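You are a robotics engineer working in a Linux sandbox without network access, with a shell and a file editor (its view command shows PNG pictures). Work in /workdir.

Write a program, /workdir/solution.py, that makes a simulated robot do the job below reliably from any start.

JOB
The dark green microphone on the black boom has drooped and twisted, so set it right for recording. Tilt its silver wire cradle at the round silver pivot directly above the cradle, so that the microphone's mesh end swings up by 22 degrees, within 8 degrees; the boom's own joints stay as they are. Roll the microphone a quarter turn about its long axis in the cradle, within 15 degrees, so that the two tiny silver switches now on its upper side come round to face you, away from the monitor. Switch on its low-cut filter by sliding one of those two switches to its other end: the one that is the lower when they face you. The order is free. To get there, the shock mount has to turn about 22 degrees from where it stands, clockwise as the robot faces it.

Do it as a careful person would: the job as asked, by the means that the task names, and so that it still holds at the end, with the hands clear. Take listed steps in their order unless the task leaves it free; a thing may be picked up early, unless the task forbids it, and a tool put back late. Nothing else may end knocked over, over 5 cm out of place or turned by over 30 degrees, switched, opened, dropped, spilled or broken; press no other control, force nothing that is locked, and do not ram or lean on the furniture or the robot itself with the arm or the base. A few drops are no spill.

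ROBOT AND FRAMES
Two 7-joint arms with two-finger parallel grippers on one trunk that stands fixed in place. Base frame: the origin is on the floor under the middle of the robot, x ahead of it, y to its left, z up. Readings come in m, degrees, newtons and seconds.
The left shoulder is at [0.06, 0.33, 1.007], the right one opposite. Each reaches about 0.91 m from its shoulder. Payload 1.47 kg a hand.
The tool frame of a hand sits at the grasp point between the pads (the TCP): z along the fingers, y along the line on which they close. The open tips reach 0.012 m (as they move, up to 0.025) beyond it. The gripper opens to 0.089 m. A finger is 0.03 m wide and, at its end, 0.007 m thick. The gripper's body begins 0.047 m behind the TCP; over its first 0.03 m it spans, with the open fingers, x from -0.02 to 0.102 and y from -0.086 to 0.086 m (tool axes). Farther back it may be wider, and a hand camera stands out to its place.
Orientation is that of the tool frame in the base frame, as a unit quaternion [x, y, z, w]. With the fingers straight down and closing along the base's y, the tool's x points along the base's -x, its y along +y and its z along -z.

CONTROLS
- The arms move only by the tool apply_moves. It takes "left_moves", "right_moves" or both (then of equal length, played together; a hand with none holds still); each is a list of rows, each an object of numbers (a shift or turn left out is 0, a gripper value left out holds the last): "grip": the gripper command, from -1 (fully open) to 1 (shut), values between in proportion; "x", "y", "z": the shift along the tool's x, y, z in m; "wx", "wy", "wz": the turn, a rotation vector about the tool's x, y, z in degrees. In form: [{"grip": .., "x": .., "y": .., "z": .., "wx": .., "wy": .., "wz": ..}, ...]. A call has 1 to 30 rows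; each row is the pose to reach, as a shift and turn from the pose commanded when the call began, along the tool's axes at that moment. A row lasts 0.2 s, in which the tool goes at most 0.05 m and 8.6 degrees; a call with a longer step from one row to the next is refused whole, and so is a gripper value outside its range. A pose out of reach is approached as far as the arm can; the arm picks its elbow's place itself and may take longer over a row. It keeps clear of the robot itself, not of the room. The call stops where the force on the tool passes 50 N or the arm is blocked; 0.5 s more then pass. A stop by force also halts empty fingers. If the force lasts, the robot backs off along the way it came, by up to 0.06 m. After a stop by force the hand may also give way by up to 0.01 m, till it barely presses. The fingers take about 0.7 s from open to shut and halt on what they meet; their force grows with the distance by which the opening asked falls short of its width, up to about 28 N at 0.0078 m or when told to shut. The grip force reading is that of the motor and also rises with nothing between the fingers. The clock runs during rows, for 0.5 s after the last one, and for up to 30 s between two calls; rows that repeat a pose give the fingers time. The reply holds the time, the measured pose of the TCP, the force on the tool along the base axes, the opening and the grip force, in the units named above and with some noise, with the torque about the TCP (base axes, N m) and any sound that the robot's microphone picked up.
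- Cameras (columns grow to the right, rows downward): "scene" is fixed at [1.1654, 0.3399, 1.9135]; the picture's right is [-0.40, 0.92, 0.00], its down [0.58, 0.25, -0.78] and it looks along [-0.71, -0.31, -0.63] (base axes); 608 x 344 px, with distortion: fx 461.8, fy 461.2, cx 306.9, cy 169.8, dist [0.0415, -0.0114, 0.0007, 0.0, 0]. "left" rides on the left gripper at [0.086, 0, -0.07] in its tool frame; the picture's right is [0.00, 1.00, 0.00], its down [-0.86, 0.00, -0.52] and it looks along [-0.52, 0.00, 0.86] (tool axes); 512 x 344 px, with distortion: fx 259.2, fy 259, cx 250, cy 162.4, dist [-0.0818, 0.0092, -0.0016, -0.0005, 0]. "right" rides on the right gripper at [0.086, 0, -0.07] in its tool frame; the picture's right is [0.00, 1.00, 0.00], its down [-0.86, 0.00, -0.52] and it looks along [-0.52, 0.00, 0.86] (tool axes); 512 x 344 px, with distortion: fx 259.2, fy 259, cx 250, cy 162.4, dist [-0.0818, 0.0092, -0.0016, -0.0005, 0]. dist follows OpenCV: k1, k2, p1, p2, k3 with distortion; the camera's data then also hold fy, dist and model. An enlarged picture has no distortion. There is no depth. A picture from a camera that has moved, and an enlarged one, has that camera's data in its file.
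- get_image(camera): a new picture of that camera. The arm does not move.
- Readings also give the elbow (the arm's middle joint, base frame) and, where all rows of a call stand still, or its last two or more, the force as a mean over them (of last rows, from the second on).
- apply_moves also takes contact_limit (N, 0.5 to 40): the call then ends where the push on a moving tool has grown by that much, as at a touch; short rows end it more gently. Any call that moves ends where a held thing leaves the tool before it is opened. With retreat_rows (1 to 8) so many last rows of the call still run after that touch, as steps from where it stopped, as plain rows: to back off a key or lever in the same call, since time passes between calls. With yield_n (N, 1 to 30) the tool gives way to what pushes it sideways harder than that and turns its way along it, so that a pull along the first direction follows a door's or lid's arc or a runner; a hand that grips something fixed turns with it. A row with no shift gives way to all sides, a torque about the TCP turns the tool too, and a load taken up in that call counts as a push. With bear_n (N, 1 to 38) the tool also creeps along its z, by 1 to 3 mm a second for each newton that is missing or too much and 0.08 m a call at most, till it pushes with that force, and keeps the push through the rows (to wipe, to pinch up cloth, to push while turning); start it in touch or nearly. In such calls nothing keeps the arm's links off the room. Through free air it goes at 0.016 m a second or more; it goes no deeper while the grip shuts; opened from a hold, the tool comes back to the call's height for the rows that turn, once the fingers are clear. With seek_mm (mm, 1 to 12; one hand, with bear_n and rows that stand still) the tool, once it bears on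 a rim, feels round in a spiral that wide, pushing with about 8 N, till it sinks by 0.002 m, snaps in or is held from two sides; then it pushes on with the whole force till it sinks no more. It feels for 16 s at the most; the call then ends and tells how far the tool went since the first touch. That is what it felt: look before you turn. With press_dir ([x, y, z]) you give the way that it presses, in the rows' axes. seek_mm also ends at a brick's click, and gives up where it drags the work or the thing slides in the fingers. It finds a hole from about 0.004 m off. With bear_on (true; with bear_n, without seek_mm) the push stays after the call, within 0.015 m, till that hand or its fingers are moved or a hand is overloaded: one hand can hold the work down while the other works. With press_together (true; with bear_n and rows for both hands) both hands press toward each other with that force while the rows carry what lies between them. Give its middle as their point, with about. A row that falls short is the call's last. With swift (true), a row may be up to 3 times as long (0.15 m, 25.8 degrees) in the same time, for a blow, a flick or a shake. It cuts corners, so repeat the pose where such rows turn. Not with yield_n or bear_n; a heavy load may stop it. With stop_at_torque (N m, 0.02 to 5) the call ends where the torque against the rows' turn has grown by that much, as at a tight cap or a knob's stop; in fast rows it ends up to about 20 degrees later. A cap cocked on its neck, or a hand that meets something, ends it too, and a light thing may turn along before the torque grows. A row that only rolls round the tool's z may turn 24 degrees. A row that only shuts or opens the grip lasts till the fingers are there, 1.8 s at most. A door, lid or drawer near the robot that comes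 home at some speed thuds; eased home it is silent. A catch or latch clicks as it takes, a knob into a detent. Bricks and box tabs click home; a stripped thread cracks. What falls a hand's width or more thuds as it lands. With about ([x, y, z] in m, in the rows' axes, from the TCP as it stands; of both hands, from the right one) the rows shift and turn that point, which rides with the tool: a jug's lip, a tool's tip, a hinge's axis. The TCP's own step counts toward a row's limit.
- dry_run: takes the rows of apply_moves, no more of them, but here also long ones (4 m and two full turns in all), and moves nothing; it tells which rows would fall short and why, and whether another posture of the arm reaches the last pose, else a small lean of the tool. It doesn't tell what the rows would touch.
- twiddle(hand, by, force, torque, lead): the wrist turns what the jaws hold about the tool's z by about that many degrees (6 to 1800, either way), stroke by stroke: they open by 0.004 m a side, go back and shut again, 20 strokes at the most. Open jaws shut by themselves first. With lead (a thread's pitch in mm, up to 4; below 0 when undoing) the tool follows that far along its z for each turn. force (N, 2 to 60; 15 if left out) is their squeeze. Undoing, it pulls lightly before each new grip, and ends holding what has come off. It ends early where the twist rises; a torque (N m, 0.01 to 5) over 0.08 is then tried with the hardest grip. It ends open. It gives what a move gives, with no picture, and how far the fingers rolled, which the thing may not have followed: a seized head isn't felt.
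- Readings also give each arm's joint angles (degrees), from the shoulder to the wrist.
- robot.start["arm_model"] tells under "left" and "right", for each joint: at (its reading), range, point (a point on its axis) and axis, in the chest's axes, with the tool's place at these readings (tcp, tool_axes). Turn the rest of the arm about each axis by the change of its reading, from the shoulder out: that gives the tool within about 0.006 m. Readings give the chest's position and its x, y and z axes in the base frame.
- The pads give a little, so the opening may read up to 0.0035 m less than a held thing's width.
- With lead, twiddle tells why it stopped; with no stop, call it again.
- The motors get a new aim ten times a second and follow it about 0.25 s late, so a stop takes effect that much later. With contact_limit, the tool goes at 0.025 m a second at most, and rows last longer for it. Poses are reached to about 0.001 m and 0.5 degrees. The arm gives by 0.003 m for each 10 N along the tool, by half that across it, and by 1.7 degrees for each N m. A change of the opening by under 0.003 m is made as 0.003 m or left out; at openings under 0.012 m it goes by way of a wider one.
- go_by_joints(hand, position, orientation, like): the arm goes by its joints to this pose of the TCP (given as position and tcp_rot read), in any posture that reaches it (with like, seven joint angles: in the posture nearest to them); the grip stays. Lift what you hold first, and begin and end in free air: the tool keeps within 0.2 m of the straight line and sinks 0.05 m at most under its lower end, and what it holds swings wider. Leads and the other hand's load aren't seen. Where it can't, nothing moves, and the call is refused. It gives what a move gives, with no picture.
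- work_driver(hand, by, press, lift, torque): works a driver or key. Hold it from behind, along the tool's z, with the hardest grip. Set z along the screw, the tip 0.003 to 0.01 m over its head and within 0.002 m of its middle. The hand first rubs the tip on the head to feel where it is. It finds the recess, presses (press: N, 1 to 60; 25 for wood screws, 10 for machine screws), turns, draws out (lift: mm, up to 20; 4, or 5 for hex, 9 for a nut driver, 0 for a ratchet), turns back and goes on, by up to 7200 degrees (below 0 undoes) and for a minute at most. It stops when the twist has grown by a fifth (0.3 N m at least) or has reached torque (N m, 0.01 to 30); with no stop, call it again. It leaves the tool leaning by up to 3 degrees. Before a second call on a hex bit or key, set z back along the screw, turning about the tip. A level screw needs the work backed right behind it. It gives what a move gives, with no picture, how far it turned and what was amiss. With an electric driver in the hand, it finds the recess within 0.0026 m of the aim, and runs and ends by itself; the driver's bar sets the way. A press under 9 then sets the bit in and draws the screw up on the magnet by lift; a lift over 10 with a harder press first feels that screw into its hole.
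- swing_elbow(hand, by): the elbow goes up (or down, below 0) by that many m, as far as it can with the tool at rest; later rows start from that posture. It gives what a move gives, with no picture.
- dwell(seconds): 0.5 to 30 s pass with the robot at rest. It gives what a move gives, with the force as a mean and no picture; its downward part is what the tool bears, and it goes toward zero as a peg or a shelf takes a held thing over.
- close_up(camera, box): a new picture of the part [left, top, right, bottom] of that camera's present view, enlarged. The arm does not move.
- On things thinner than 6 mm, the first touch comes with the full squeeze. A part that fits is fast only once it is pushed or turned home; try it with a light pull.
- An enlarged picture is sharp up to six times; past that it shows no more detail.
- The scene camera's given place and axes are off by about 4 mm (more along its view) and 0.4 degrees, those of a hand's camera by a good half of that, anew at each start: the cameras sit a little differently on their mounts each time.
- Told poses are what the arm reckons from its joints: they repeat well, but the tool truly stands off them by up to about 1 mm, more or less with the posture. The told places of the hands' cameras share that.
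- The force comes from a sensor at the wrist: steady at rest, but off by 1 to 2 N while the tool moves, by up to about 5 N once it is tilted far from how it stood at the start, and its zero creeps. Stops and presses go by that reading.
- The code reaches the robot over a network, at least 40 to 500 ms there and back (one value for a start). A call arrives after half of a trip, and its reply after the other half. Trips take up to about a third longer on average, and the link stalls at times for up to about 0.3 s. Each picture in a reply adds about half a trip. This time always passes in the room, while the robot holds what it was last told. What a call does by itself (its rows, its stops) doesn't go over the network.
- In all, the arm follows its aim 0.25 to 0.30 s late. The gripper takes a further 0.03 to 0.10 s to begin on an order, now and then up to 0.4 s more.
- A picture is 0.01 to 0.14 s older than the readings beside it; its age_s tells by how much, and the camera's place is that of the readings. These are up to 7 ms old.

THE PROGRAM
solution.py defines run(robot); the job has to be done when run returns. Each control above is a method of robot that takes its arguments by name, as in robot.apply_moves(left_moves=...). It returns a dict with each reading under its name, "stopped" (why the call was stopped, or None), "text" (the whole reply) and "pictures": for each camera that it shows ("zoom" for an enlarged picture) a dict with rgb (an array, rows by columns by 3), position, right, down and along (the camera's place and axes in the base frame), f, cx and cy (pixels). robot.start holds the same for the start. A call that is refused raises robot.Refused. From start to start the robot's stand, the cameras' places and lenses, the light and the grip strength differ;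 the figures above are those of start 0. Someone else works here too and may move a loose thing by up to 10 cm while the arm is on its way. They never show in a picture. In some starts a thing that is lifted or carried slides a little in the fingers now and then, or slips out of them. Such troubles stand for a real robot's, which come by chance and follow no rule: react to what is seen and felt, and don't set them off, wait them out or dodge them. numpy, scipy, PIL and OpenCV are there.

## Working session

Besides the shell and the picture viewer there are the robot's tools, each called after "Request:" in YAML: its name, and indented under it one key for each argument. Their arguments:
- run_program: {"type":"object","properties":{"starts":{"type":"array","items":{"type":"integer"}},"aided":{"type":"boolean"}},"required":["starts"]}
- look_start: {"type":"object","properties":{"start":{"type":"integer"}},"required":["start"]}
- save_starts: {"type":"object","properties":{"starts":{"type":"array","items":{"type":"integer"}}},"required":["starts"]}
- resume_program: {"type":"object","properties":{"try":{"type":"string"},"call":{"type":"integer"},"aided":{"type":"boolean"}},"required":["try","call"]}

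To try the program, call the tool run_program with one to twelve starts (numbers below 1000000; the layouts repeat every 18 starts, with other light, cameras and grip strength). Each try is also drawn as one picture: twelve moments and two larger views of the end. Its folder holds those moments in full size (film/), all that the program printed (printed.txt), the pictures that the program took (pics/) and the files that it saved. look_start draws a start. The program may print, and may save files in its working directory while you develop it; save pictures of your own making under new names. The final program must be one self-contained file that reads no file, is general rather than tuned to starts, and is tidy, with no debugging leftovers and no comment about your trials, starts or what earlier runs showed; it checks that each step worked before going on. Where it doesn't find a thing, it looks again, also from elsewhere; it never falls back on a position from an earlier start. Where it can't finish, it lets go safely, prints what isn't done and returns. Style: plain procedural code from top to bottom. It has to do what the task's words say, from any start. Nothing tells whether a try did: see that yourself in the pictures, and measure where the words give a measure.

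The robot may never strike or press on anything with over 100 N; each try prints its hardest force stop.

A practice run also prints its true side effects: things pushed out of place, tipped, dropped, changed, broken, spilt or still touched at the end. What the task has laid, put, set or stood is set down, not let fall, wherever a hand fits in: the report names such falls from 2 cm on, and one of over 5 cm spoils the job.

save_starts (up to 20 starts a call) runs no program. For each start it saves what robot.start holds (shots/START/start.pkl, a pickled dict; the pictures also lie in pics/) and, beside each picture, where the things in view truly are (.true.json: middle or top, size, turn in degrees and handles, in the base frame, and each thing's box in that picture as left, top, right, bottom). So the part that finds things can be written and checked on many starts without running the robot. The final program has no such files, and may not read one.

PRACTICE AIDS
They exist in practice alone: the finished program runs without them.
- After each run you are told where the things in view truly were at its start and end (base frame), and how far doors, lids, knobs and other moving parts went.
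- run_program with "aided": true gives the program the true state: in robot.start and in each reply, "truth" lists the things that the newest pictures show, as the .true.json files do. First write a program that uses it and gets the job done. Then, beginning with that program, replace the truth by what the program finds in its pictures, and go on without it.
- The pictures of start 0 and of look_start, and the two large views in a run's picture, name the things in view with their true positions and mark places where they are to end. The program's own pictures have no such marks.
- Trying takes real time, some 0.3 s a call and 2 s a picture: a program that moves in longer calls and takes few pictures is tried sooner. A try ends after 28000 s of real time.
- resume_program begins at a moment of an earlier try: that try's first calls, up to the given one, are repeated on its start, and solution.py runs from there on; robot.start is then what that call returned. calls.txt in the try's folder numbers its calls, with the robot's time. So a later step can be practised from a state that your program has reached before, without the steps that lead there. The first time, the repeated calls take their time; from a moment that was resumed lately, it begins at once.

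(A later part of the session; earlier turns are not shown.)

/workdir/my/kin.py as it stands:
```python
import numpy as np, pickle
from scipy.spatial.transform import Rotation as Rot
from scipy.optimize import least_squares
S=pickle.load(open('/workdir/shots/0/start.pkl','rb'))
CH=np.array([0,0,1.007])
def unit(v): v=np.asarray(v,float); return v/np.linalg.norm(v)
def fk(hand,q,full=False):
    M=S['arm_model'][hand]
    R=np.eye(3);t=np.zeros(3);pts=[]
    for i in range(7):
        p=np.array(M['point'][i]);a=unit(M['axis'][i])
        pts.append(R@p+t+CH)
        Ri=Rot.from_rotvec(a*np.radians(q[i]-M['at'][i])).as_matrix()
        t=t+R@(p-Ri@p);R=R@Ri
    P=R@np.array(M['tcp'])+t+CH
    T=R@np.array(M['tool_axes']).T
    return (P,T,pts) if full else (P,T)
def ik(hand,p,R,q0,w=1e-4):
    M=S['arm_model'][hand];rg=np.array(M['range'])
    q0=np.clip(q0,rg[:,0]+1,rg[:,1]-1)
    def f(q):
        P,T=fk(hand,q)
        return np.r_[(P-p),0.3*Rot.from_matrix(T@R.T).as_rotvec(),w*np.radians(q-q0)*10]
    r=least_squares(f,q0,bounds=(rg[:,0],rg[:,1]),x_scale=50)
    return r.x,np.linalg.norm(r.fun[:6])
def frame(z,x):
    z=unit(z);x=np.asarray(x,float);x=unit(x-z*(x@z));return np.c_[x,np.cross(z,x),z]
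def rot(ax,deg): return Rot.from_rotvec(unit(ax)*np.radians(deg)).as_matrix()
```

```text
back None err [ 0.1 -0.2 -0.3] [-0.   0.1 -0.1] [-63. -66.  76. 118.  28.   6. 155.] 0.0 {'shock m': 1.9, 'microph': 1.6, 'low cut': 0.003, 'pad swi': -0.003, 'boom he': -0.2, 'upper b': 0.5} False
back None err [-0.   0.3  0.2] [ 0.2  0.1 -0.1] [-57. -68.  73. 121.  29.   8. 154.] 0.0883 {'shock m': 1.9, 'microph': 1.6, 'low cut': 0.003, 'pad swi': -0.003, 'boom he': -0.2, 'upper b': 0.5} False

start 13: the program ran to its end; ended at 78 s after 47 calls; force stops 0; side effects: none; picture: runs/011_start13/film.png
truly, at the start (base frame, m): shock mount middle [0.705, -0.095, 1.276], turned to 22.0 degrees (shut -25.0, open 25.0); microphone middle [0.678, -0.016, 1.165], turned to 90.0 degrees (shut -90.0, open 90.0); upper boom arm middle [0.748, -0.303, 1.348], turned to 0.0 degrees (shut -40.0, open 60.0)
truly, at the end (base frame, m): shock mount middle [0.702, -0.07, 1.274], turned to 1.4 degrees (shut -25.0, open 25.0); microphone middle [0.675, 0.044, 1.198], turned to 2.2 degrees (shut -90.0, open 90.0); low cut switch middle [0.651, 0.041, 1.206], slid to 0.003 (shut -0.003, open 0.003); pad switch middle [0.658, 0.048, 1.216], slid to -0.003 (shut -0.003, open 0.003); microphone cable middle [0.721, -0.153, 1.374]; boom head middle [0.741, -0.088, 1.392], turned to -0.3 degrees (shut -25.0, open 25.0); upper boom arm middle [0.748, -0.302, 1.349], turned to 0.4 degrees (shut -40.0, open 60.0)
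truly, parts that move: shock mount turns from -25 (shut) to 25 (open) degrees: 22 at the start, 1.4 to 22 on the way, 1.4 at the end; microphone turns from -90 (shut) to 90 (open) degrees: 90 at the start, 0.3 to 90 on the way, 2.2 at the end; upper boom arm turns from -40 (shut) to 60 (open) degrees: 0 at the start, 0 to 0.4 on the way, 0.4 at the end; boom head turns from -25 (shut) to 25 (open) degrees: -0 at the start, -0.3 to -0 on the way, -0.3 at the end; low cut switch slides from -3 (shut) to 3 (open) mm: -3 at the start, -3 to 3 on the way, 3 at the end; pad switch slides from -3 (shut) to 3 (open) mm: -3 at the start, -3 to -3 on the way, -3 at the end; lower boom arm turns from -50 (shut) to 45 (open) degrees: 0 at the start, -0.2 to 0 on the way, -0.2 at the end; function key slides from 0 (shut) to 4 (open) mm: -0 at the start, -0 to -0 on the way, -0 at the end
m he': -0.3, 'upper b': 0.2, 'lower b': -0.2, 'functio': -0.0, 'alt gra': -0.0, 'menu ke': -0.0, 'second ': -0.0} False
tilt None err [-1.8 -1.5  0.9] [ 0.2  0.1 -1.8] [ 15.  12.  15.  85. -22.  36. 153.] 0.0454 {'shock m': 1.4, 'microph': 3.1, 'low cut': -0.003, 'pad swi': -0.003, 'boom he': -0.3, 'upper b': 0.4} False
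relax None err [-1.3 -1.5  0.9] [ 0.2  0.1 -0.2] [ 14.  11.  16.  87. -20.  33. 152.] 0.0451 {'shock m': 1.4, 'microph': 2.2, 'low cut': -0.003, 'pad swi': -0.003, 'boom he': -0.3, 'upper b': 0.4} False
open None err [-0.9 -1.4  0.8] [ 0.2  0.1 -0.5] [ 15.  11.  16.  87. -21.  33. 153.] 0.089 {'shock m': 1.4, 'microph': 2.2, 'low cut': -0.003, 'pad swi': -0.003, 'boom he': -0.3, 'upper b': 0.4} False
out None err [ 0.4 -0.5 -0.2] [-0.3  0.3 -0. ] [ 14.   2.  16.  92. -17.  36. 150.] 0.089 {'shock m': 1.4, 'microph': 2.2, 'low cut': -0.003, 'pad swi': -0.003, 'boom he': -0.3, 'upper b': 0.4} False
C None err [-0.2 -0.3 -0.4] [0.1 0.1 0.1] [ 13.  -7.  14.  95.  -7.  43. 142.] 0.089 {'shock m': 1.4, 'microph': 2.2, 'low cut': -0.003, 'pad swi': -0.003, 'boom he': -0.3, 'upper b': 0.4} False
C None err [0.8 0.2 0.4] [ 0.2  0.1 -0.1] [-54. -62.  71. 124.   1.   6. 176.] 0.089 {'shock m': 1.4, 'microph': 2.2, 'low cut': -0.003, 'pad swi': -0.003, 'boom he': -0.3, 'upper b': 0.4} False
shut None err [-0.  -0.1 -0. ] [-0.  -0.1 -0.3] [-66. -62.  79. 120.  11.  -1. 170.] 0.0 {'shock m': 1.4, 'microph': 2.2, 'low cut': -0.003, 'pad swi': -0.003, 'boom he': -0.3, 'upper b': 0.4} False
down None err [0.5 0.3 0.3] [-0.  -0.1 -0.3] [-70. -62.  82. 117.  18.  -2. 163.] 0.0 {'shock m': 1.4, 'microph': 2.2, 'low cut': -0.003, 'pad swi': -0.003, 'boom he': -0.3, 'upper b': 0.4} False
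push None err [ 0.3 -0.6  0.4] [-0.  -0.1 -0.3] [-71. -62.  82. 116.  29.  -1. 153.] 0.0 {'shock m': 1.4, 'microph': 2.2, 'low cut': 0.003, 'pad swi': -0.003, 'boom he': -0.3, 'upper b': 0.4} True
off None err [ 0.1  0.1 -0.1] [-0.  -0.1 -0.3] [-68. -64.  81. 118.  29.  -0. 153.] 0.0 {'shock m': 1.4, 'microph': 2.2, 'low cut': 0.003, 'pad swi': -0.003, 'boom he': -0.3, 'upper b': 0.4} False
back None err [-0.  -0.1 -0. ] [-0.  -0.1 -0.3] [-63. -66.  76. 118.  29.   5. 154.] 0.0 {'shock m': 1.4, 'microph': 2.2, 'low cut': 0.003, 'pad swi': -0.003, 'boom he': -0.3, 'upper b': 0.4} False
back None err [0.1 0.2 0. ] [ 0.1 -0.3 -0.2] [-57. -69.  73. 122.  30.   8. 153.] 0.089 {'shock m': 1.4, 'microph': 2.2, 'low cut': 0.003, 'pad swi': -0.003, 'boom he': -0.3, 'upper b': 0.4} False

start 14: the program ran to its end; ended at 82 s after 47 calls; force stops 0; side effects: none; picture: runs/011_start14/film.png
truly, at the start (base frame, m): shock mount middle [0.705, -0.095, 1.276], turned to 22.0 degrees (shut -25.0, open 25.0); microphone middle [0.678, -0.016, 1.165], turned to 90.0 degrees (shut -90.0, open 90.0); upper boom arm middle [0.748, -0.303, 1.348], turned to 0.0 degrees (shut -40.0, open 60.0)
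truly, at the end (base frame, m): shock mount middle [0.703, -0.07, 1.273], turned to 1.2 degrees (shut -25.0, open 25.0); microphone middle [0.676, 0.044, 1.198], turned to 2.7 degrees (shut -90.0, open 90.0); low cut switch middle [0.652, 0.041, 1.206], slid to 0.003 (shut -0.003, open 0.003); pad switch middle [0.659, 0.048, 1.216], slid to -0.003 (shut -0.003, open 0.003); microphone cable middle [0.722, -0.153, 1.374]; boom head middle [0.742, -0.088, 1.392], turned to -0.4 degrees (shut -25.0, open 25.0); upper boom arm middle [0.748, -0.302, 1.349], turned to 0.3 degrees (shut -40.0, open 60.0)
truly, parts that move: shock mount turns from -25 (shut) to 25 (open) degrees: 22 at the start, 1.2 to 22 on the way, 1.2 at the end; microphone turns from -90 (shut) to 90 (open) degrees: 90 at the start, 1.3 to 90 on the way, 2.7 at the end; upper boom arm turns from -40 (shut) to 60 (open) degrees: 0 at the start, 0 to 0.3 on the way, 0.3 at the end; boom head turns from -25 (shut) to 25 (open) degrees: -0 at the start, -0.4 to -0 on the way, -0.4 at the end; low cut switch slides from -3 (shut) to 3 (open) mm: -3 at the start, -3 to 3 on the way, 3 at the end; pad switch slides from -3 (shut) to 3 (open) mm: -3 at the start, -3 to -3 on the way, -3 at the end; lower boom arm turns from -50 (shut) to 45 (open) degrees: 0 at the start, -0.1 to 0 on the way, -0.1 at the end; function key slides from 0 (shut) to 4 (open) mm: -0 at the start, -0 to -0 on the way, -0 at the end
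'boom he': -0.4, 'upper b': 0.2, 'lower b': -0.1, 'functio': -0.0, 'alt gra': -0.0, 'menu ke': -0.0, 'second ': -0.0} False
tilt None err [-1.7 -1.2  0.9] [ 0.3 -0.  -1.8] [ 18.  12.  12.  85. -20.  36. 152.] 0.0456 {'shock m': 1.2, 'microph': 3.9, 'low cut': -0.003, 'pad swi': -0.003, 'boom he': -0.4, 'upper b': 0.3} False
relax None err [-1.3 -1.   1. ] [ 0.2  0.  -0.2] [ 18.  11.  12.  87. -19.  33. 152.] 0.0452 {'shock m': 1.2, 'microph': 2.7, 'low cut': -0.003, 'pad swi': -0.003, 'boom he': -0.4, 'upper b': 0.3} False
open None err [-0.2  0.4 -0.2] [ 0.  -0.  -0.1] [ 18.  11.  12.  87. -19.  32. 152.] 0.0884 {'shock m': 1.2, 'microph': 2.7, 'low cut': -0.003, 'pad swi': -0.003, 'boom he': -0.4, 'upper b': 0.3} False
out None err [ 0.4 -0.6  0.2] [-0.1  0.  -0.2] [ 17.   2.  12.  92. -16.  36. 150.] 0.0884 {'shock m': 1.2, 'microph': 2.7, 'low cut': -0.003, 'pad swi': -0.003, 'boom he': -0.4, 'upper b': 0.3} False
C None err [ 0.1 -0.2  0.2] [-0.1 -0.2  0.1] [ 17.  -7.  11.  95.  -8.  42. 143.] 0.0884 {'shock m': 1.2, 'microph': 2.7, 'low cut': -0.003, 'pad swi': -0.003, 'boom he': -0.4, 'upper b': 0.3} False
C None err [ 0.8 -0.2  0.5] [-0.2 -0.1  0.2] [-54. -62.  71. 124.   1.   6. 176.] 0.0884 {'shock m': 1.2, 'microph': 2.7, 'low cut': -0.003, 'pad swi': -0.003, 'boom he': -0.4, 'upper b': 0.3} False
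shut None err [0.5 0.2 0.6] [0.1 0.1 0.2] [-67. -62.  80. 120.  15.  -1. 166.] 0.0 {'shock m': 1.2, 'microph': 2.7, 'low cut': -0.003, 'pad swi': -0.003, 'boom he': -0.4, 'upper b': 0.3} False
down None err [ 0.2  0.1 -0.4] [0.1 0.1 0.2] [-70. -62.  82. 117.  22.  -2. 160.] 0.0 {'shock m': 1.2, 'microph': 2.7, 'low cut': -0.003, 'pad swi': -0.003, 'boom he': -0.4, 'upper b': 0.3} False
push None err [ 0.  -0.3 -0.2] [0.1 0.1 0.2] [-70. -62.  82. 116.  27.  -1. 154.] 0.0 {'shock m': 1.2, 'microph': 2.7, 'low cut': 0.003, 'pad swi': -0.003, 'boom he': -0.4, 'upper b': 0.3} True
off None err [0.3 0.6 0.1] [0.1 0.1 0.2] [-68. -63.  81. 118.  28.  -0. 154.] 0.0 {'shock m': 1.2, 'microph': 2.7, 'low cut': 0.003, 'pad swi': -0.003, 'boom he': -0.4, 'upper b': 0.3} False
back None err [-0.1  0.1 -0.4] [0.  0.1 0.2] [-63. -66.  76. 118.  28.   5. 154.] 0.0 {'shock m': 1.2, 'microph': 2.7, 'low cut': 0.003, 'pad swi': -0.003, 'boom he': -0.4, 'upper b': 0.3} False
back None err [ 0.1 -0.1 -0.5] [ 0.2 -0.1 -0.2] [-57. -68.  73. 122.  29.   8. 154.] 0.0888 {'shock m': 1.2, 'microph': 2.7, 'low cut': 0.003, 'pad swi': -0.003, 'boom he': -0.4, 'upper b': 0.3} False

start 15: the program ran to its end; ended at 82 s after 47 calls; force stops 0; side effects: none; picture: runs/011_start15/film.png
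truly, at the start (base frame, m): shock mount middle [0.705, -0.095, 1.276], turned to 22.0 degrees (shut -25.0, open 25.0); microphone middle [0.678, -0.016, 1.165], turned to 90.0 degrees (shut -90.0, open 90.0); upper boom arm middle [0.748, -0.303, 1.348], turned to 0.0 degrees (shut -40.0, open 60.0)
truly, at the end (base frame, m): shock mount middle [0.703, -0.071, 1.275], turned to 1.9 degrees (shut -25.0, open 25.0); microphone middle [0.676, 0.042, 1.198], turned to 3.2 degrees (shut -90.0, open 90.0); low cut switch middle [0.652, 0.039, 1.206], slid to 0.003 (shut -0.003, open 0.003); pad switch middle [0.659, 0.047, 1.217], slid to -0.003 (shut -0.003, open 0.003); microphone cable middle [0.722, -0.154, 1.375]; boom head middle [0.742, -0.089, 1.393], turned to -0.4 degrees (shut -25.0, open 25.0); upper boom arm middle [0.748, -0.302, 1.35], turned to 0.5 degrees (shut -40.0, open 60.0); microphone cable middle [0.751, -0.526, 1.25]
truly, parts that move: shock mount turns from -25 (shut) to 25 (open) degrees: 22 at the start, 1.9 to 22 on the way, 1.9 at the end; microphone turns from -90 (shut) to 90 (open) degrees: 90 at the start, 1.4 to 90 on the way, 3.2 at the end; upper boom arm turns from -40 (shut) to 60 (open) degrees: 0 at the start, 0 to 0.5 on the way, 0.5 at the end; boom head turns from -25 (shut) to 25 (open) degrees: -0 at the start, -0.4 to -0 on the way, -0.4 at the end; low cut switch slides from -3 (shut) to 3 (open) mm: -3 at the start, -3 to 3 on the way, 3 at the end; pad switch slides from -3 (shut) to 3 (open) mm: -3 at the start, -3 to -3 on the way, -3 at the end; lower boom arm turns from -50 (shut) to 45 (open) degrees: 0 at the start, -0.1 to 0 on the way, -0 at the end; function key slides from 0 (shut) to 4 (open) mm: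 -0 at the start, -0 to -0 on the way, -0 at the end
0.4, 'upper b': 0.2, 'lower b': -0.0, 'functio': -0.0, 'alt gra': -0.0, 'menu ke': -0.0, 'second ': -0.0} False
tilt None err [-2.7 -1.2  0.7] [ 0.4 -0.  -1.7] [ 15.  12.  16.  85. -22.  36. 153.] 0.0456 {'shock m': 1.9, 'microph': 4.4, 'low cut': -0.003, 'pad swi': -0.003, 'boom he': -0.4, 'upper b': 0.5} False
relax None err [-1.5 -1.5  0.9] [ 0.3 -0.1 -0.1] [ 14.  11.  16.  87. -20.  33. 152.] 0.0456 {'shock m': 1.9, 'microph': 3.2, 'low cut': -0.003, 'pad swi': -0.003, 'boom he': -0.4, 'upper b': 0.5} False
open None err [0.4 0.5 0.1] [-0.1  0.1 -0.2] [ 14.  11.  15.  87. -21.  33. 152.] 0.0888 {'shock m': 1.9, 'microph': 3.2, 'low cut': -0.003, 'pad swi': -0.003, 'boom he': -0.4, 'upper b': 0.5} False
out None err [0.2 0.6 0.1] [-0.1  0.1 -0.2] [ 14.   2.  16.  92. -16.  36. 150.] 0.0888 {'shock m': 1.9, 'microph': 3.2, 'low cut': -0.003, 'pad swi': -0.003, 'boom he': -0.4, 'upper b': 0.5} False
C None err [ 0.4 -0.2  0.1] [-0.1 -0.   0.2] [ 13.  -7.  14.  95.  -7.  43. 142.] 0.0888 {'shock m': 1.9, 'microph': 3.2, 'low cut': -0.003, 'pad swi': -0.003, 'boom he': -0.4, 'upper b': 0.5} False
C None err [ 0.4 -0.   0.5] [-0.1  0.  -0.2] [-54. -62.  71. 123.   1.   6. 176.] 0.0888 {'shock m': 1.9, 'microph': 3.2, 'low cut': -0.003, 'pad swi': -0.003, 'boom he': -0.4, 'upper b': 0.5} False
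shut None err [-0.5  0.1  0.3] [-0.  -0.1  0.1] [-66. -62.  79. 120.  12.  -1. 169.] 0.0 {'shock m': 1.9, 'microph': 3.2, 'low cut': -0.003, 'pad swi': -0.003, 'boom he': -0.4, 'upper b': 0.5} False
down None err [ 0.  -0.  -0.1] [-0.  -0.1  0.1] [-70. -62.  82. 117.  18.  -2. 163.] 0.0 {'shock m': 1.9, 'microph': 3.2, 'low cut': -0.003, 'pad swi': -0.003, 'boom he': -0.4, 'upper b': 0.5} False
push None err [-0.1  0.3  0.6] [-0.  -0.1  0.1] [-71. -62.  82. 116.  30.  -1. 152.] 0.0 {'shock m': 1.9, 'microph': 3.2, 'low cut': 0.003, 'pad swi': -0.003, 'boom he': -0.4, 'upper b': 0.5} True
off None err [0.1 0.2 0.1] [-0.  -0.1  0.1] [-68. -64.  81. 118.  30.  -0. 152.] 0.0 {'shock m': 1.9, 'microph': 3.2, 'low cut': 0.003, 'pad swi': -0.003, 'boom he': -0.4, 'upper b': 0.5} False
back None err [-0.2  0.2 -0.2] [-0.  -0.1 -0. ] [-64. -66.  77. 117.  31.   6. 152.] 0.0 {'shock m': 1.9, 'microph': 3.2, 'low cut': 0.003, 'pad swi': -0.003, 'boom he': -0.4, 'upper b': 0.5} False
back None err [-0.1  0.4  0.4] [ 0.1 -0.1  0.1] [-58. -69.  73. 121.  31.   8. 152.] 0.0885 {'shock m': 1.9, 'microph': 3.2, 'low cut': 0.003, 'pad swi': -0.003, 'boom he': -0.4, 'upper b': 0.5} False

start 16: the program ran to its end; ended at 73 s after 47 calls; force stops 0; side effects: none; picture: runs/011_start16/film.png
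truly, at the start (base frame, m): shock mount middle [0.705, -0.095, 1.276], turned to 22.0 degrees (shut -25.0, open 25.0); microphone middle [0.678, -0.016, 1.165], turned to 90.0 degrees (shut -90.0, open 90.0); upper boom arm middle [0.748, -0.303, 1.348], turned to 0.0 degrees (shut -40.0, open 60.0)
truly, at the end (base frame, m): shock mount middle [0.701, -0.07, 1.275], turned to 1.6 degrees (shut -25.0, open 25.0); microphone middle [0.674, 0.044, 1.199], turned to 2.0 degrees (shut -90.0, open 90.0); low cut switch middle [0.65, 0.04, 1.207], slid to 0.003 (shut -0.003, open 0.003); pad switch middle [0.657, 0.048, 1.218], slid to -0.003 (shut -0.003, open 0.003); microphone cable middle [0.721, -0.154, 1.375]; boom head middle [0.741, -0.089, 1.393], turned to -0.2 degrees (shut -25.0, open 25.0); upper boom arm middle [0.748, -0.302, 1.35], turned to 0.5 degrees (shut -40.0, open 60.0); microphone cable middle [0.751, -0.526, 1.25]
truly, parts that move: shock mount turns from -25 (shut) to 25 (open) degrees: 22 at the start, 1.5 to 22 on the way, 1.6 at the end; microphone turns from -90 (shut) to 90 (open) degrees: 90 at the start, 1.1 to 90 on the way, 2 at the end; upper boom arm turns from -40 (shut) to 60 (open) degrees: 0 at the start, 0 to 0.5 on the way, 0.5 at the end; boom head turns from -25 (shut) to 25 (open) degrees: -0 at the start, -0.2 to -0 on the way, -0.2 at the end; low cut switch slides from -3 (shut) to 3 (open) mm: -3 at the start, -3 to 3 on the way, 3 at the end; pad switch slides from -3 (shut) to 3 (open) mm: -3 at the start, -3 to -3 on the way, -3 at the end; lower boom arm turns from -50 (shut) to 45 (open) degrees: 0 at the start, -0.1 to 0 on the way, -0.1 at the end; function key slides from 0 (shut) to 4 (open) mm: -0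 at the start, -0 to -0 on the way, -0 at the end
he': -0.2, 'upper b': 0.2, 'lower b': -0.1, 'functio': -0.0, 'alt gra': -0.0, 'menu ke': -0.0, 'second ': -0.0} False
tilt None err [-2.3 -1.3  0.7] [ 0.3  0.2 -1.9] [ 18.  12.  12.  85. -21.  36. 152.] 0.0456 {'shock m': 1.5, 'microph': 3.5, 'low cut': -0.003, 'pad swi': -0.003, 'boom he': -0.1, 'upper b': 0.5} False
relax None err [-1.6 -1.3  0.6] [-0.  -0.  -0.2] [ 18.  11.  12.  87. -20.  32. 152.] 0.0451 {'shock m': 1.5, 'microph': 2.0, 'low cut': -0.003, 'pad swi': -0.003, 'boom he': -0.1, 'upper b': 0.5} False
open None err [0.5 0.3 0. ] [ 0.  -0.2 -0.2] [ 17.  11.  12.  88. -19.  32. 151.] 0.0888 {'shock m': 1.5, 'microph': 2.0, 'low cut': -0.003, 'pad swi': -0.003, 'boom he': -0.1, 'upper b': 0.5} False
out None err [ 0.5 -0.  -0.3] [ 0.1 -0.1  0. ] [ 17.   2.  13.  92. -16.  36. 149.] 0.0888 {'shock m': 1.5, 'microph': 2.0, 'low cut': -0.003, 'pad swi': -0.003, 'boom he': -0.1, 'upper b': 0.5} False
C None err [ 0.5 -0.  -0.2] [ 0.1  0.1 -0.1] [ 16.  -7.  12.  95.  -8.  43. 143.] 0.0888 {'shock m': 1.5, 'microph': 2.0, 'low cut': -0.003, 'pad swi': -0.003, 'boom he': -0.1, 'upper b': 0.5} False
C None err [0.5 0.6 0.2] [0.2 0.1 0. ] [-54. -62.  71. 124.   2.   6. 175.] 0.0888 {'shock m': 1.5, 'microph': 2.0, 'low cut': -0.003, 'pad swi': -0.003, 'boom he': -0.1, 'upper b': 0.5} False
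shut None err [ 0.4 -0.2 -0.3] [-0.1  0.  -0.1] [-66. -62.  79. 120.  12.  -1. 168.] 0.0 {'shock m': 1.5, 'microph': 2.0, 'low cut': -0.003, 'pad swi': -0.003, 'boom he': -0.1, 'upper b': 0.5} False
down None err [ 0.4 -0.1  0.2] [-0.1  0.  -0.1] [-70. -62.  82. 117.  20.  -1. 162.] 0.0 {'shock m': 1.5, 'microph': 2.0, 'low cut': -0.003, 'pad swi': -0.003, 'boom he': -0.1, 'upper b': 0.5} False
push None err [0.4 0.1 0.4] [-0.1  0.  -0.1] [-70. -63.  82. 116.  29.  -1. 153.] 0.0 {'shock m': 1.6, 'microph': 2.0, 'low cut': 0.003, 'pad swi': -0.003, 'boom he': -0.2, 'upper b': 0.5} True
off None err [0.1 0.5 0.1] [-0.2  0.1 -0.2] [-68. -64.  80. 118.  29.  -0. 153.] 0.0 {'shock m': 1.6, 'microph': 2.0, 'low cut': 0.003, 'pad swi': -0.003, 'boom he': -0.2, 'upper b': 0.5} False
back None err [ 0.1 -0.1 -0.5] [-0.   0.  -0.2] [-63. -66.  76. 118.  29.   6. 154.] 0.0 {'shock m': 1.6, 'microph': 2.0, 'low cut': 0.003, 'pad swi': -0.003, 'boom he': -0.2, 'upper b': 0.5} False
back None err [ 0.6  0.6 -0.2] [ 0.1 -0.1 -0.1] [-57. -69.  73. 122.  30.   8. 153.] 0.0883 {'shock m': 1.6, 'microph': 2.0, 'low cut': 0.003, 'pad swi': -0.003, 'boom he': -0.2, 'upper b': 0.5} False
```

```bash
cd /workdir; for s in 1 2 6; do echo $s; sed -n '2,7p;18,21p' runs/011_start$s/printed.txt | sed -E 's/err \[[^]]*\] \[[^]]*\]//; s/\{.*//; s/F \[[^]]*\] M \[[^]]*\]//' | tr '\n' '|' | sed 's/None//g; s/  */ /g'; echo; done
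cat > my/ik3.py <<'EOF'
from kin import *
np.set_printoptions(precision=0,suppress=True,linewidth=150)
a=unit([-0.98,-0.14,0.15]);m0=unit([-0.15,0.6,-0.78]);u0=unit(np.cross(m0,a));u0*=np.sign(u0[2])
T=rot(a,-22);m=T@m0;u=T@u0
for off in ([0,0,0],[-.05,-.05,0]):
  P=np.array([0.779,-0.066,1.339])+off;Q=P+T@(np.array([0.742,-0.071,1.237])+off-P)
  for hand,sg,q0 in (('left',-1,[18,0,12,92,-16,36,-30]),('left',-1,[84,28,-77,79,36,43,-62]),('right',1,[25,0,0,90,-50,50,-80])):
    q=np.array(q0,float);out=''
    for th,s,d in ((52,.07,.125),(65,.08,.125),(80,.09,.125),(93,.11,.125),(93,.092,.047)):
        R=rot(m,-th)@frame(-u,sg*m);q,e=ik(hand,Q+s*m-d*R[:,2],R,q)
        if th in(52,93): out+=str(q)+' %.3f '%e
    print(hand,out)
EOF
cd my; python3 ik3.py
```

```text
1
l [0.4732 0.2176 1.2963] w 0.0887 0.1 [ 35. -38. -17. 118. 2. 51. 143.] |A [-27. -9. 59. 110. -15. 12. 176.] 0.0887 |A [-13. 14. 40. 78. 29. 53. 122.] 0.0887 |in [ 5. 31. 35. 66. 14. 43. 131.] 0.0887 |grip [ 5. 31. 35. 66. 14. 43. 131.] 0.0452 |roll [ 31. 19. 3. 87. -20. 13. 174.] 0.0452 |B [ 20. 6. 4. 84. 37. 48. 119.] 0.0884 |B [-44. -20. 73. 112. -5. 9. 174.] 0.0884 |pre [-91. -15. 121. 98. 12. 12. 153.] 0.0884 |in [-109. -26. 136. 87. 25. 13. 144.] 0.0884 |
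2
l [0.4729 0.2186 1.2963] w 0.0887 0.0 [ 34. -38. -16. 117. 3. 51. 142.] |A [ 17. -10. 13. 116. -20. 11. 175.] 0.0887 |A [ 27. 8. -15. 80. 46. 61. 111.] 0.0887 |in [ 31. 23. -11. 71. 47. 52. 112.] 0.0887 |grip [ 31. 23. -11. 71. 47. 52. 112.] 0.0452 |roll [ 56. 15. -27. 94. 17. 11. 143.] 0.0452 |B [ 50. 4. -34. 87. 44. 53. 112.] 0.0887 |B [-22. -16. 50. 119. -11. 7. 174.] 0.0887 |pre [ -6. 4. 37. 104. -21. 11. 173.] 0.0887 |in [ 16. 14. 15. 94. -26. 10. 176.] 0.0887 |
6
l [0.4729 0.218 1.2965] w 0.0888 0.0 [ 34. -38. -17. 117. 3. 51. 143.] |A [ 27. -2. 1. 108. -19. 10. 171.] 0.0888 |A [ 14. 20. -3. 64. 44. 65. 113.] 0.0888 |in [ 21. 36. -1. 51. 41. 57. 118.] 0.0888 |grip [ 21. 36. -1. 51. 41. 57. 118.] 0.0453 |roll [ 44. 24. -19. 81. 22. 15. 138.] 0.0453 |B [ 27. 14. -15. 74. 45. 57. 112.] 0.0883 |B [118. 28. -96. 106. 51. 13. 125.] 0.0883 |pre [ 87. 26. -70. 90. 54. 21. 119.] 0.0883 |in [ 72. 36. -59. 78. 61. 23. 118.] 0.0883 |
left [ 16.   1.  11.  88. -11.  41. -36.] 0.000 [  15.   -5.   24.  116. -102.   47.   55.] 0.000 [  14.    9.   23.  101. -107.   45.   52.] 0.000 
left [105.  26. -98.  86.  35.  46. -63.] 0.000 [ 115.   67. -100.  120.   51.    2.  -46.] 0.000 [ 98.  65. -93. 104.  50.   1. -45.] 0.000 
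right [ 59.  46. -48.  23.  -4.  84. -81.] 0.010 [ 49.  68. -31.  -3. -30.  69. -67.] 0.164 [ 41.  72.  -6.  -3. -50.  53. -69.] 0.123 
left [ 20.  -3.  15.  91. -18.  43. -26.] 0.000 [ 18.  -5.  31. 116. -97.  56.  53.] 0.000 [  16.    8.   29.  103. -103.   54.   51.] 0.000 
left [ 89.  -4. -51.  91. -25.  44. -22.] 0.000 [  85.   -5.  -33.  116. -100.   61.   52.] 0.000 [ 77.   8. -36. 103. -97.  47.  52.] 0.000 
right [ 44.  16.   6.  62. -49.  80. -63.] 0.000 [  40.  -11.    2.  122. -110.   38.   -1.] 0.000 [  36.    1.   -2.  108. -115.   30.    1.] 0.000 
```

```bash
cd /workdir; ls; ls my runs; cat my/base.py; cat my/e6.py
```

```text
my
pics
runs
shots
solution.py
start0
my:
a.png
base.py
e1.py
e2.py
e3.py
e4.py
e5.py
e6.py
ik2.py
ik3.py
ikstudy.py
kin.py
m0.png
m1.png
mont.py

runs:
002_start1
003_start0
004_start0
005_start0
006_start0
007_start0
008_start0
009_start3
010_start3
011_start1
011_start11
011_start13
011_start14
011_start15
011_start16
011_start2
011_start4
011_start5
011_start6
011_start7
011_start8
import numpy as np, pickle, time
from scipy.spatial.transform import Rotation as Rot
np.set_printoptions(precision=4,suppress=True,linewidth=170)
def unit(v): v=np.asarray(v,float); return v/np.linalg.norm(v)
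def frame(z,x):
    z=unit(z);x=np.asarray(x,float);x=unit(x-z*(x@z));return np.c_[x,np.cross(z,x),z]
def rot(ax,deg): return Rot.from_rotvec(unit(ax)*np.radians(deg)).as_matrix()
CAMP=np.array([0.086,0,-0.07]); CAMZ=unit([-0.52,0,0.86]); CAMUP=unit([0.86,0,0.52])
def view(target,d,dist,up):
    R=frame(d,up)@frame(CAMZ,CAMUP).T
    return target-unit(d)*dist-R@CAMP,R
ST={}
def note(r):
    for k,v in r.items():
        if k.startswith('left_') or k.startswith('right_'): ST[k]=v
    ST['last']=r
    return r
def pose(h='left'): return np.array(ST[h+'_position']),Rot.from_quat(ST[h+'_tcp_rot']).as_matrix()
def rows_for(poses,h='left',grip=None):
    p0,R0=pose(h);rows=[]
    for p,R in poses:
        d=R0.T@(p-p0);w=np.degrees(Rot.from_matrix(R0.T@R).as_rotvec())
        row=dict(zip(('x','y','z','wx','wy','wz'),map(float,np.r_[d,w])))
        if grip is not None: row['grip']=grip
        rows.append(row)
    return rows
def line(p,R,h='left',step=0.03,turn=6,hold=1):
    p0,R0=pose(h);w=Rot.from_matrix(R0.T@R).as_rotvec()
    n=int(max(1,np.ceil(np.linalg.norm(p-p0)/step),np.ceil(np.degrees(np.linalg.norm(w))/turn)))
    return [(p0+(p-p0)*k/n,R0@Rot.from_rotvec(w*k/n).as_matrix()) for k in range(1,n+1)]+[(p,R)]*hold
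def play(robot,poses,h='left',grip=None,**kw):
    for i in range(0,len(poses),30):
        r=note(robot.apply_moves(**{h+'_moves':rows_for(poses[i:i+30],h,grip)},**kw))
        if r['stopped']: break
    return r
def goto(robot,p,R,h='left',like=None):
    kw={} if like is None else {'like':like}
    return note(robot.go_by_joints(hand=h,position=[float(x) for x in p],orientation=[float(x) for x in Rot.from_matrix(R).as_quat()],**kw))
def truth(r): return {t['name']:t for t in r.get('truth',[])}
def show(tag,r,h='left',B=None):
    F=np.array(r[h+'_ft_force']);M=np.array(r[h+'_moment'])
    if B is not None: F=B.T@F;M=B.T@M
    print(tag,r['stopped'],np.array(r[h+'_position']),'F',F.round(1),'M',M.round(2),'w',r[h+'_width'],r[h+'_grasp_force'],np.round(r[h+'_joint angles']),{k[:7]:t['now'] for k,t in truth(r).items() if 'now' in t})
CMD={}
def go(robot,poses,grip=None,**kw):
    for i in range(0,len(poses),30):
        p0,R0=CMD['pose'];rows=[]
        for p,R in poses[i:i+30]:
            row=dict(zip(('x','y','z','wx','wy','wz'),map(float,np.r_[R0.T@(p-p0),np.degrees(Rot.from_matrix(R0.T@R).as_rotvec())])))
            if grip is not None: row['grip']=grip
            rows.append(row)
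        r=note(robot.apply_moves(left_moves=rows,**kw));CMD['pose']=poses[i:i+30][-1]
        if r['stopped']: CMD['pose']=pose();break
    return r
def path(p0,R0,p,R,step=0.025,turn=5):
    w=Rot.from_matrix(R0.T@R).as_rotvec()
    n=int(max(1,np.ceil(np.linalg.norm(p-p0)/step),np.ceil(np.degrees(np.linalg.norm(w))/turn)))
    return [(p0+(p-p0)*k/n,R0@Rot.from_rotvec(w*k/n).as_matrix()) for k in range(1,n+1)]
def to(robot,p,R,grip=None,**kw): return go(robot,path(*CMD['pose'],p,R,**kw)+[(p,R)],grip)
def run(robot):
    note(robot.start);T=truth(robot.start)
    log=[('start',robot.start['pictures'],T,dict(ST,last=None))]
    mic=T['microphone'];sm=T['shock mount']
    a=unit(sm['axis']);m=unit(mic['axis']);Q=np.array(mic['pivot']);P=np.array(sm['pivot'])
    u=unit(np.cross(m,a));u*=np.sign(u[2])
    def shot(tag,h='left',pts=None,box=None):
        if pts is not None:
            p,R=pose();c=robot.start['pictures']['left']
            Rc=R@np.c_[[0,1,0],-CAMUP,CAMZ];X=(np.array(pts)-p-R@CAMP)@Rc
            uv=X[:,:2]/X[:,2:]*c['f']+[c['cx'],c['cy']]
            box=[int(v) for v in np.r_[np.maximum(uv.min(0)-8,0),uv.max(0)+8]]
        r=robot.get_image(camera=h) if box is None else robot.close_up(camera=h,box=box)
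        log.append((tag,r['pictures'],truth(r),dict(ST,last=None)));return r
    def sh(tag,r):
        p,R=pose();pc,Rc=CMD['pose']
        print(tag,r['stopped'],'err',(Rc.T@(p-pc)*1000).round(1),np.degrees(Rot.from_matrix(Rc.T@R).as_rotvec()).round(1),np.round(r['left_joint angles']),r['left_width'],{k[:7]:t['now'] for k,t in truth(r).items() if 'now' in t and k[:4]!='back'},'click' in r['text'])
    def at(th,s,d):
        R=rot(m,-th)@frame(-u,m);return Q+s*m-d*R[:,2],R
    def body():
        R=pose()[1];return [Q+s*m+k*0.026*R[:,1]-j*0.025*R[:,2] for s in (0.025,0.125) for k in (-1,1) for j in (0,1)]
    c=np.array([0.72,0,1.2])
    e=np.array([0.38,-0.28,1.33]);show('r',goto(robot,*view(c,c-e,np.linalg.norm(c-e),[0,0,-1]),h="right"),h='right');shot('lookR','right')
    e=np.array([0.40,0.30,1.28]);pp=view(c,c-e,np.linalg.norm(c-e),[0,0.4,-1]);show('l',goto(robot,*pp,like=[100,20,-80,110,50,50,105]));shot('lookL')
    CMD['pose']=pp
    def survey(tag,ths):
        for th in ths:
            sh(tag,to(robot,*at(th,0.07,0.125)))
            if tag=='A': shot(tag+'full')
            shot(tag,pts=body())
    survey('A',(55,20))
    for k in range(3):
        sh('in',to(robot,*at(20,0.058,0.0)))
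        sh('grip',go(robot,[CMD['pose']],grip=1))
        sh('roll',go(robot,[at(20+j*30/10,0.058,0) for j in list(range(1,11))+[10]]))
        sh('open',go(robot,[CMD['pose']],grip=-1))
    sh('out',to(robot,*at(50,0.058,0.06)))
    survey('B',(25,60))
    sh('pre',to(robot,*at(52,0.058,0.06)))
    sh('in',to(robot,*at(52,0.058,0.0)))
    sh('grip',go(robot,[CMD['pose']],grip=1))
    p,R=CMD['pose']
    sh('tilt',go(robot,[(P+rot(a,-j*22/12)@(p-P),rot(a,-j*22/12-min(j,2)*1.5)@R) for j in list(range(1,13))+[12]]))
    sh('relax',to(robot,CMD['pose'][0],rot(a,-22)@R))
    sh('open',go(robot,[CMD['pose']],grip=-1))
    Tt=rot(a,-22);m=Tt@m;u=Tt@u;Q=P+Tt@(Q-P)
    sh('out',to(robot,*at(52,0.058,0.06)))
    survey('C',(50,93))
    T=log[-1][2];Q=np.array(T['microphone']['pivot'])
    R=at(93,0,0)[1];y=R[:,1];Sw=Q+0.092*m
    pin=[Sw-0.026*R[:,2]+0.006*(i*y+j*m) for i in (-1,1) for j in (-1,1)]
    shot('pin0',pts=pin)
    sh('shut',to(robot,at(93,0.092,0.065)[0]-0.016*y,R,grip=1))
    sh('down',to(robot,at(93,0.092,0.0475)[0]-0.016*y,R,step=0.006))
    sh('push',to(robot,at(93,0.092,0.0475)[0]-0.006*y,R,step=0.0025))
    sh('off',to(robot,at(93,0.092,0.06)[0]-0.009*y,R))
    sh('back',to(robot,*at(93,0.07,0.09)))
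    sh('back',to(robot,*at(93,0.07,0.125),grip=-1))
    shot('pin1',pts=pin);shot('D',pts=body())
    pickle.dump(log,open('log.pkl','wb'))
```

```bash
cd /workdir; cat my/kin.py; cat my/mont.py; ls runs/011_start2 runs/011_start2/pics | head -60; cat shots/0/pics/*scene*.true.json | head -100
```

```text
import numpy as np, pickle
from scipy.spatial.transform import Rotation as Rot
from scipy.optimize import least_squares
S=pickle.load(open('/workdir/shots/0/start.pkl','rb'))
CH=np.array([0,0,1.007])
def unit(v): v=np.asarray(v,float); return v/np.linalg.norm(v)
def fk(hand,q,full=False):
    M=S['arm_model'][hand]
    R=np.eye(3);t=np.zeros(3);pts=[]
    for i in range(7):
        p=np.array(M['point'][i]);a=unit(M['axis'][i])
        pts.append(R@p+t+CH)
        Ri=Rot.from_rotvec(a*np.radians(q[i]-M['at'][i])).as_matrix()
        t=t+R@(p-Ri@p);R=R@Ri
    P=R@np.array(M['tcp'])+t+CH
    T=R@np.array(M['tool_axes']).T
    return (P,T,pts) if full else (P,T)
def ik(hand,p,R,q0,w=1e-4):
    M=S['arm_model'][hand];rg=np.array(M['range'])
    q0=np.clip(q0,rg[:,0]+1,rg[:,1]-1)
    def f(q):
        P,T=fk(hand,q)
        return np.r_[(P-p),0.3*Rot.from_matrix(T@R.T).as_rotvec(),w*np.radians(q-q0)*10]
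    r=least_squares(f,q0,bounds=(rg[:,0],rg[:,1]),x_scale=50)
    return r.x,np.linalg.norm(r.fun[:6])
def frame(z,x):
    z=unit(z);x=np.asarray(x,float);x=unit(x-z*(x@z));return np.c_[x,np.cross(z,x),z]
def rot(ax,deg): return Rot.from_rotvec(unit(ax)*np.radians(deg)).as_matrix()
import cv2,sys,glob,numpy as np,os
def mont(files,out,cols=3,w=512,h=346,s=1):
    ims=[]
    for f in files:
        m=cv2.imread(f) if isinstance(f,str) else f
        k=min(w*s/m.shape[1],h*s/m.shape[0])
        if abs(k-1)>0.01:m=cv2.resize(m,None,fx=k,fy=k,interpolation=cv2.INTER_CUBIC if k>1 else cv2.INTER_AREA)
        c=np.zeros((int(h*s),int(w*s),3),np.uint8);m=m[:c.shape[0],:c.shape[1]];c[:m.shape[0],:m.shape[1]]=m
        if isinstance(f,str):cv2.putText(c,'/'.join(f.split('/')[-3::2]),(3,14),0,0.45,(0,255,255),1)
        ims.append(c)
    while len(ims)%cols: ims.append(np.zeros_like(ims[0]))
    cv2.imwrite(out,np.vstack([np.hstack(ims[i:i+cols]) for i in range(0,len(ims),cols)]))
if __name__=='__main__':
    mont(sys.argv[4:],sys.argv[1],int(sys.argv[2]),s=float(sys.argv[3]))
runs/011_start2:
calls.txt
film
film.png
log.pkl
pics
printed.txt
solution.py

runs/011_start2/pics:
000_left.json
000_left.png
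000_right.json
000_right.png
000_scene.json
000_scene.png
003_right.json
003_right.png
006_left.json
006_left.png
008_left.json
008_left.png
009_zoom.json
009_zoom.png
012_left.json
012_left.png
013_zoom.json
013_zoom.png
032_zoom.json
032_zoom.png
035_zoom.json
035_zoom.png
046_zoom.json
046_zoom.png
049_zoom.json
049_zoom.png
050_zoom.json
050_zoom.png
058_zoom.json
058_zoom.png
059_zoom.json
059_zoom.png
{"time_s": 0.0, "things": [{"name": "shock mount", "centre": [0.755, -0.095, 1.276], "handles": [[0.719, -0.088, 1.306]], "moves": "turns", "axis": [-0.98, -0.14, 0.15], "pivot": [0.779, -0.066, 1.339], "now": 22.0, "shut_open": [-25.0, 25.0], "box": [123, 206, 219, 298]}, {"name": "microphone", "centre": [0.728, -0.016, 1.165], "handles": [[0.732, -0.036, 1.191]], "moves": "turns", "axis": [-0.15, 0.6, -0.78], "pivot": [0.742, -0.071, 1.237], "now": 90.0, "shut_open": [-90.0, 90.0], "box": [189, 258, 270, 330]}]}
```

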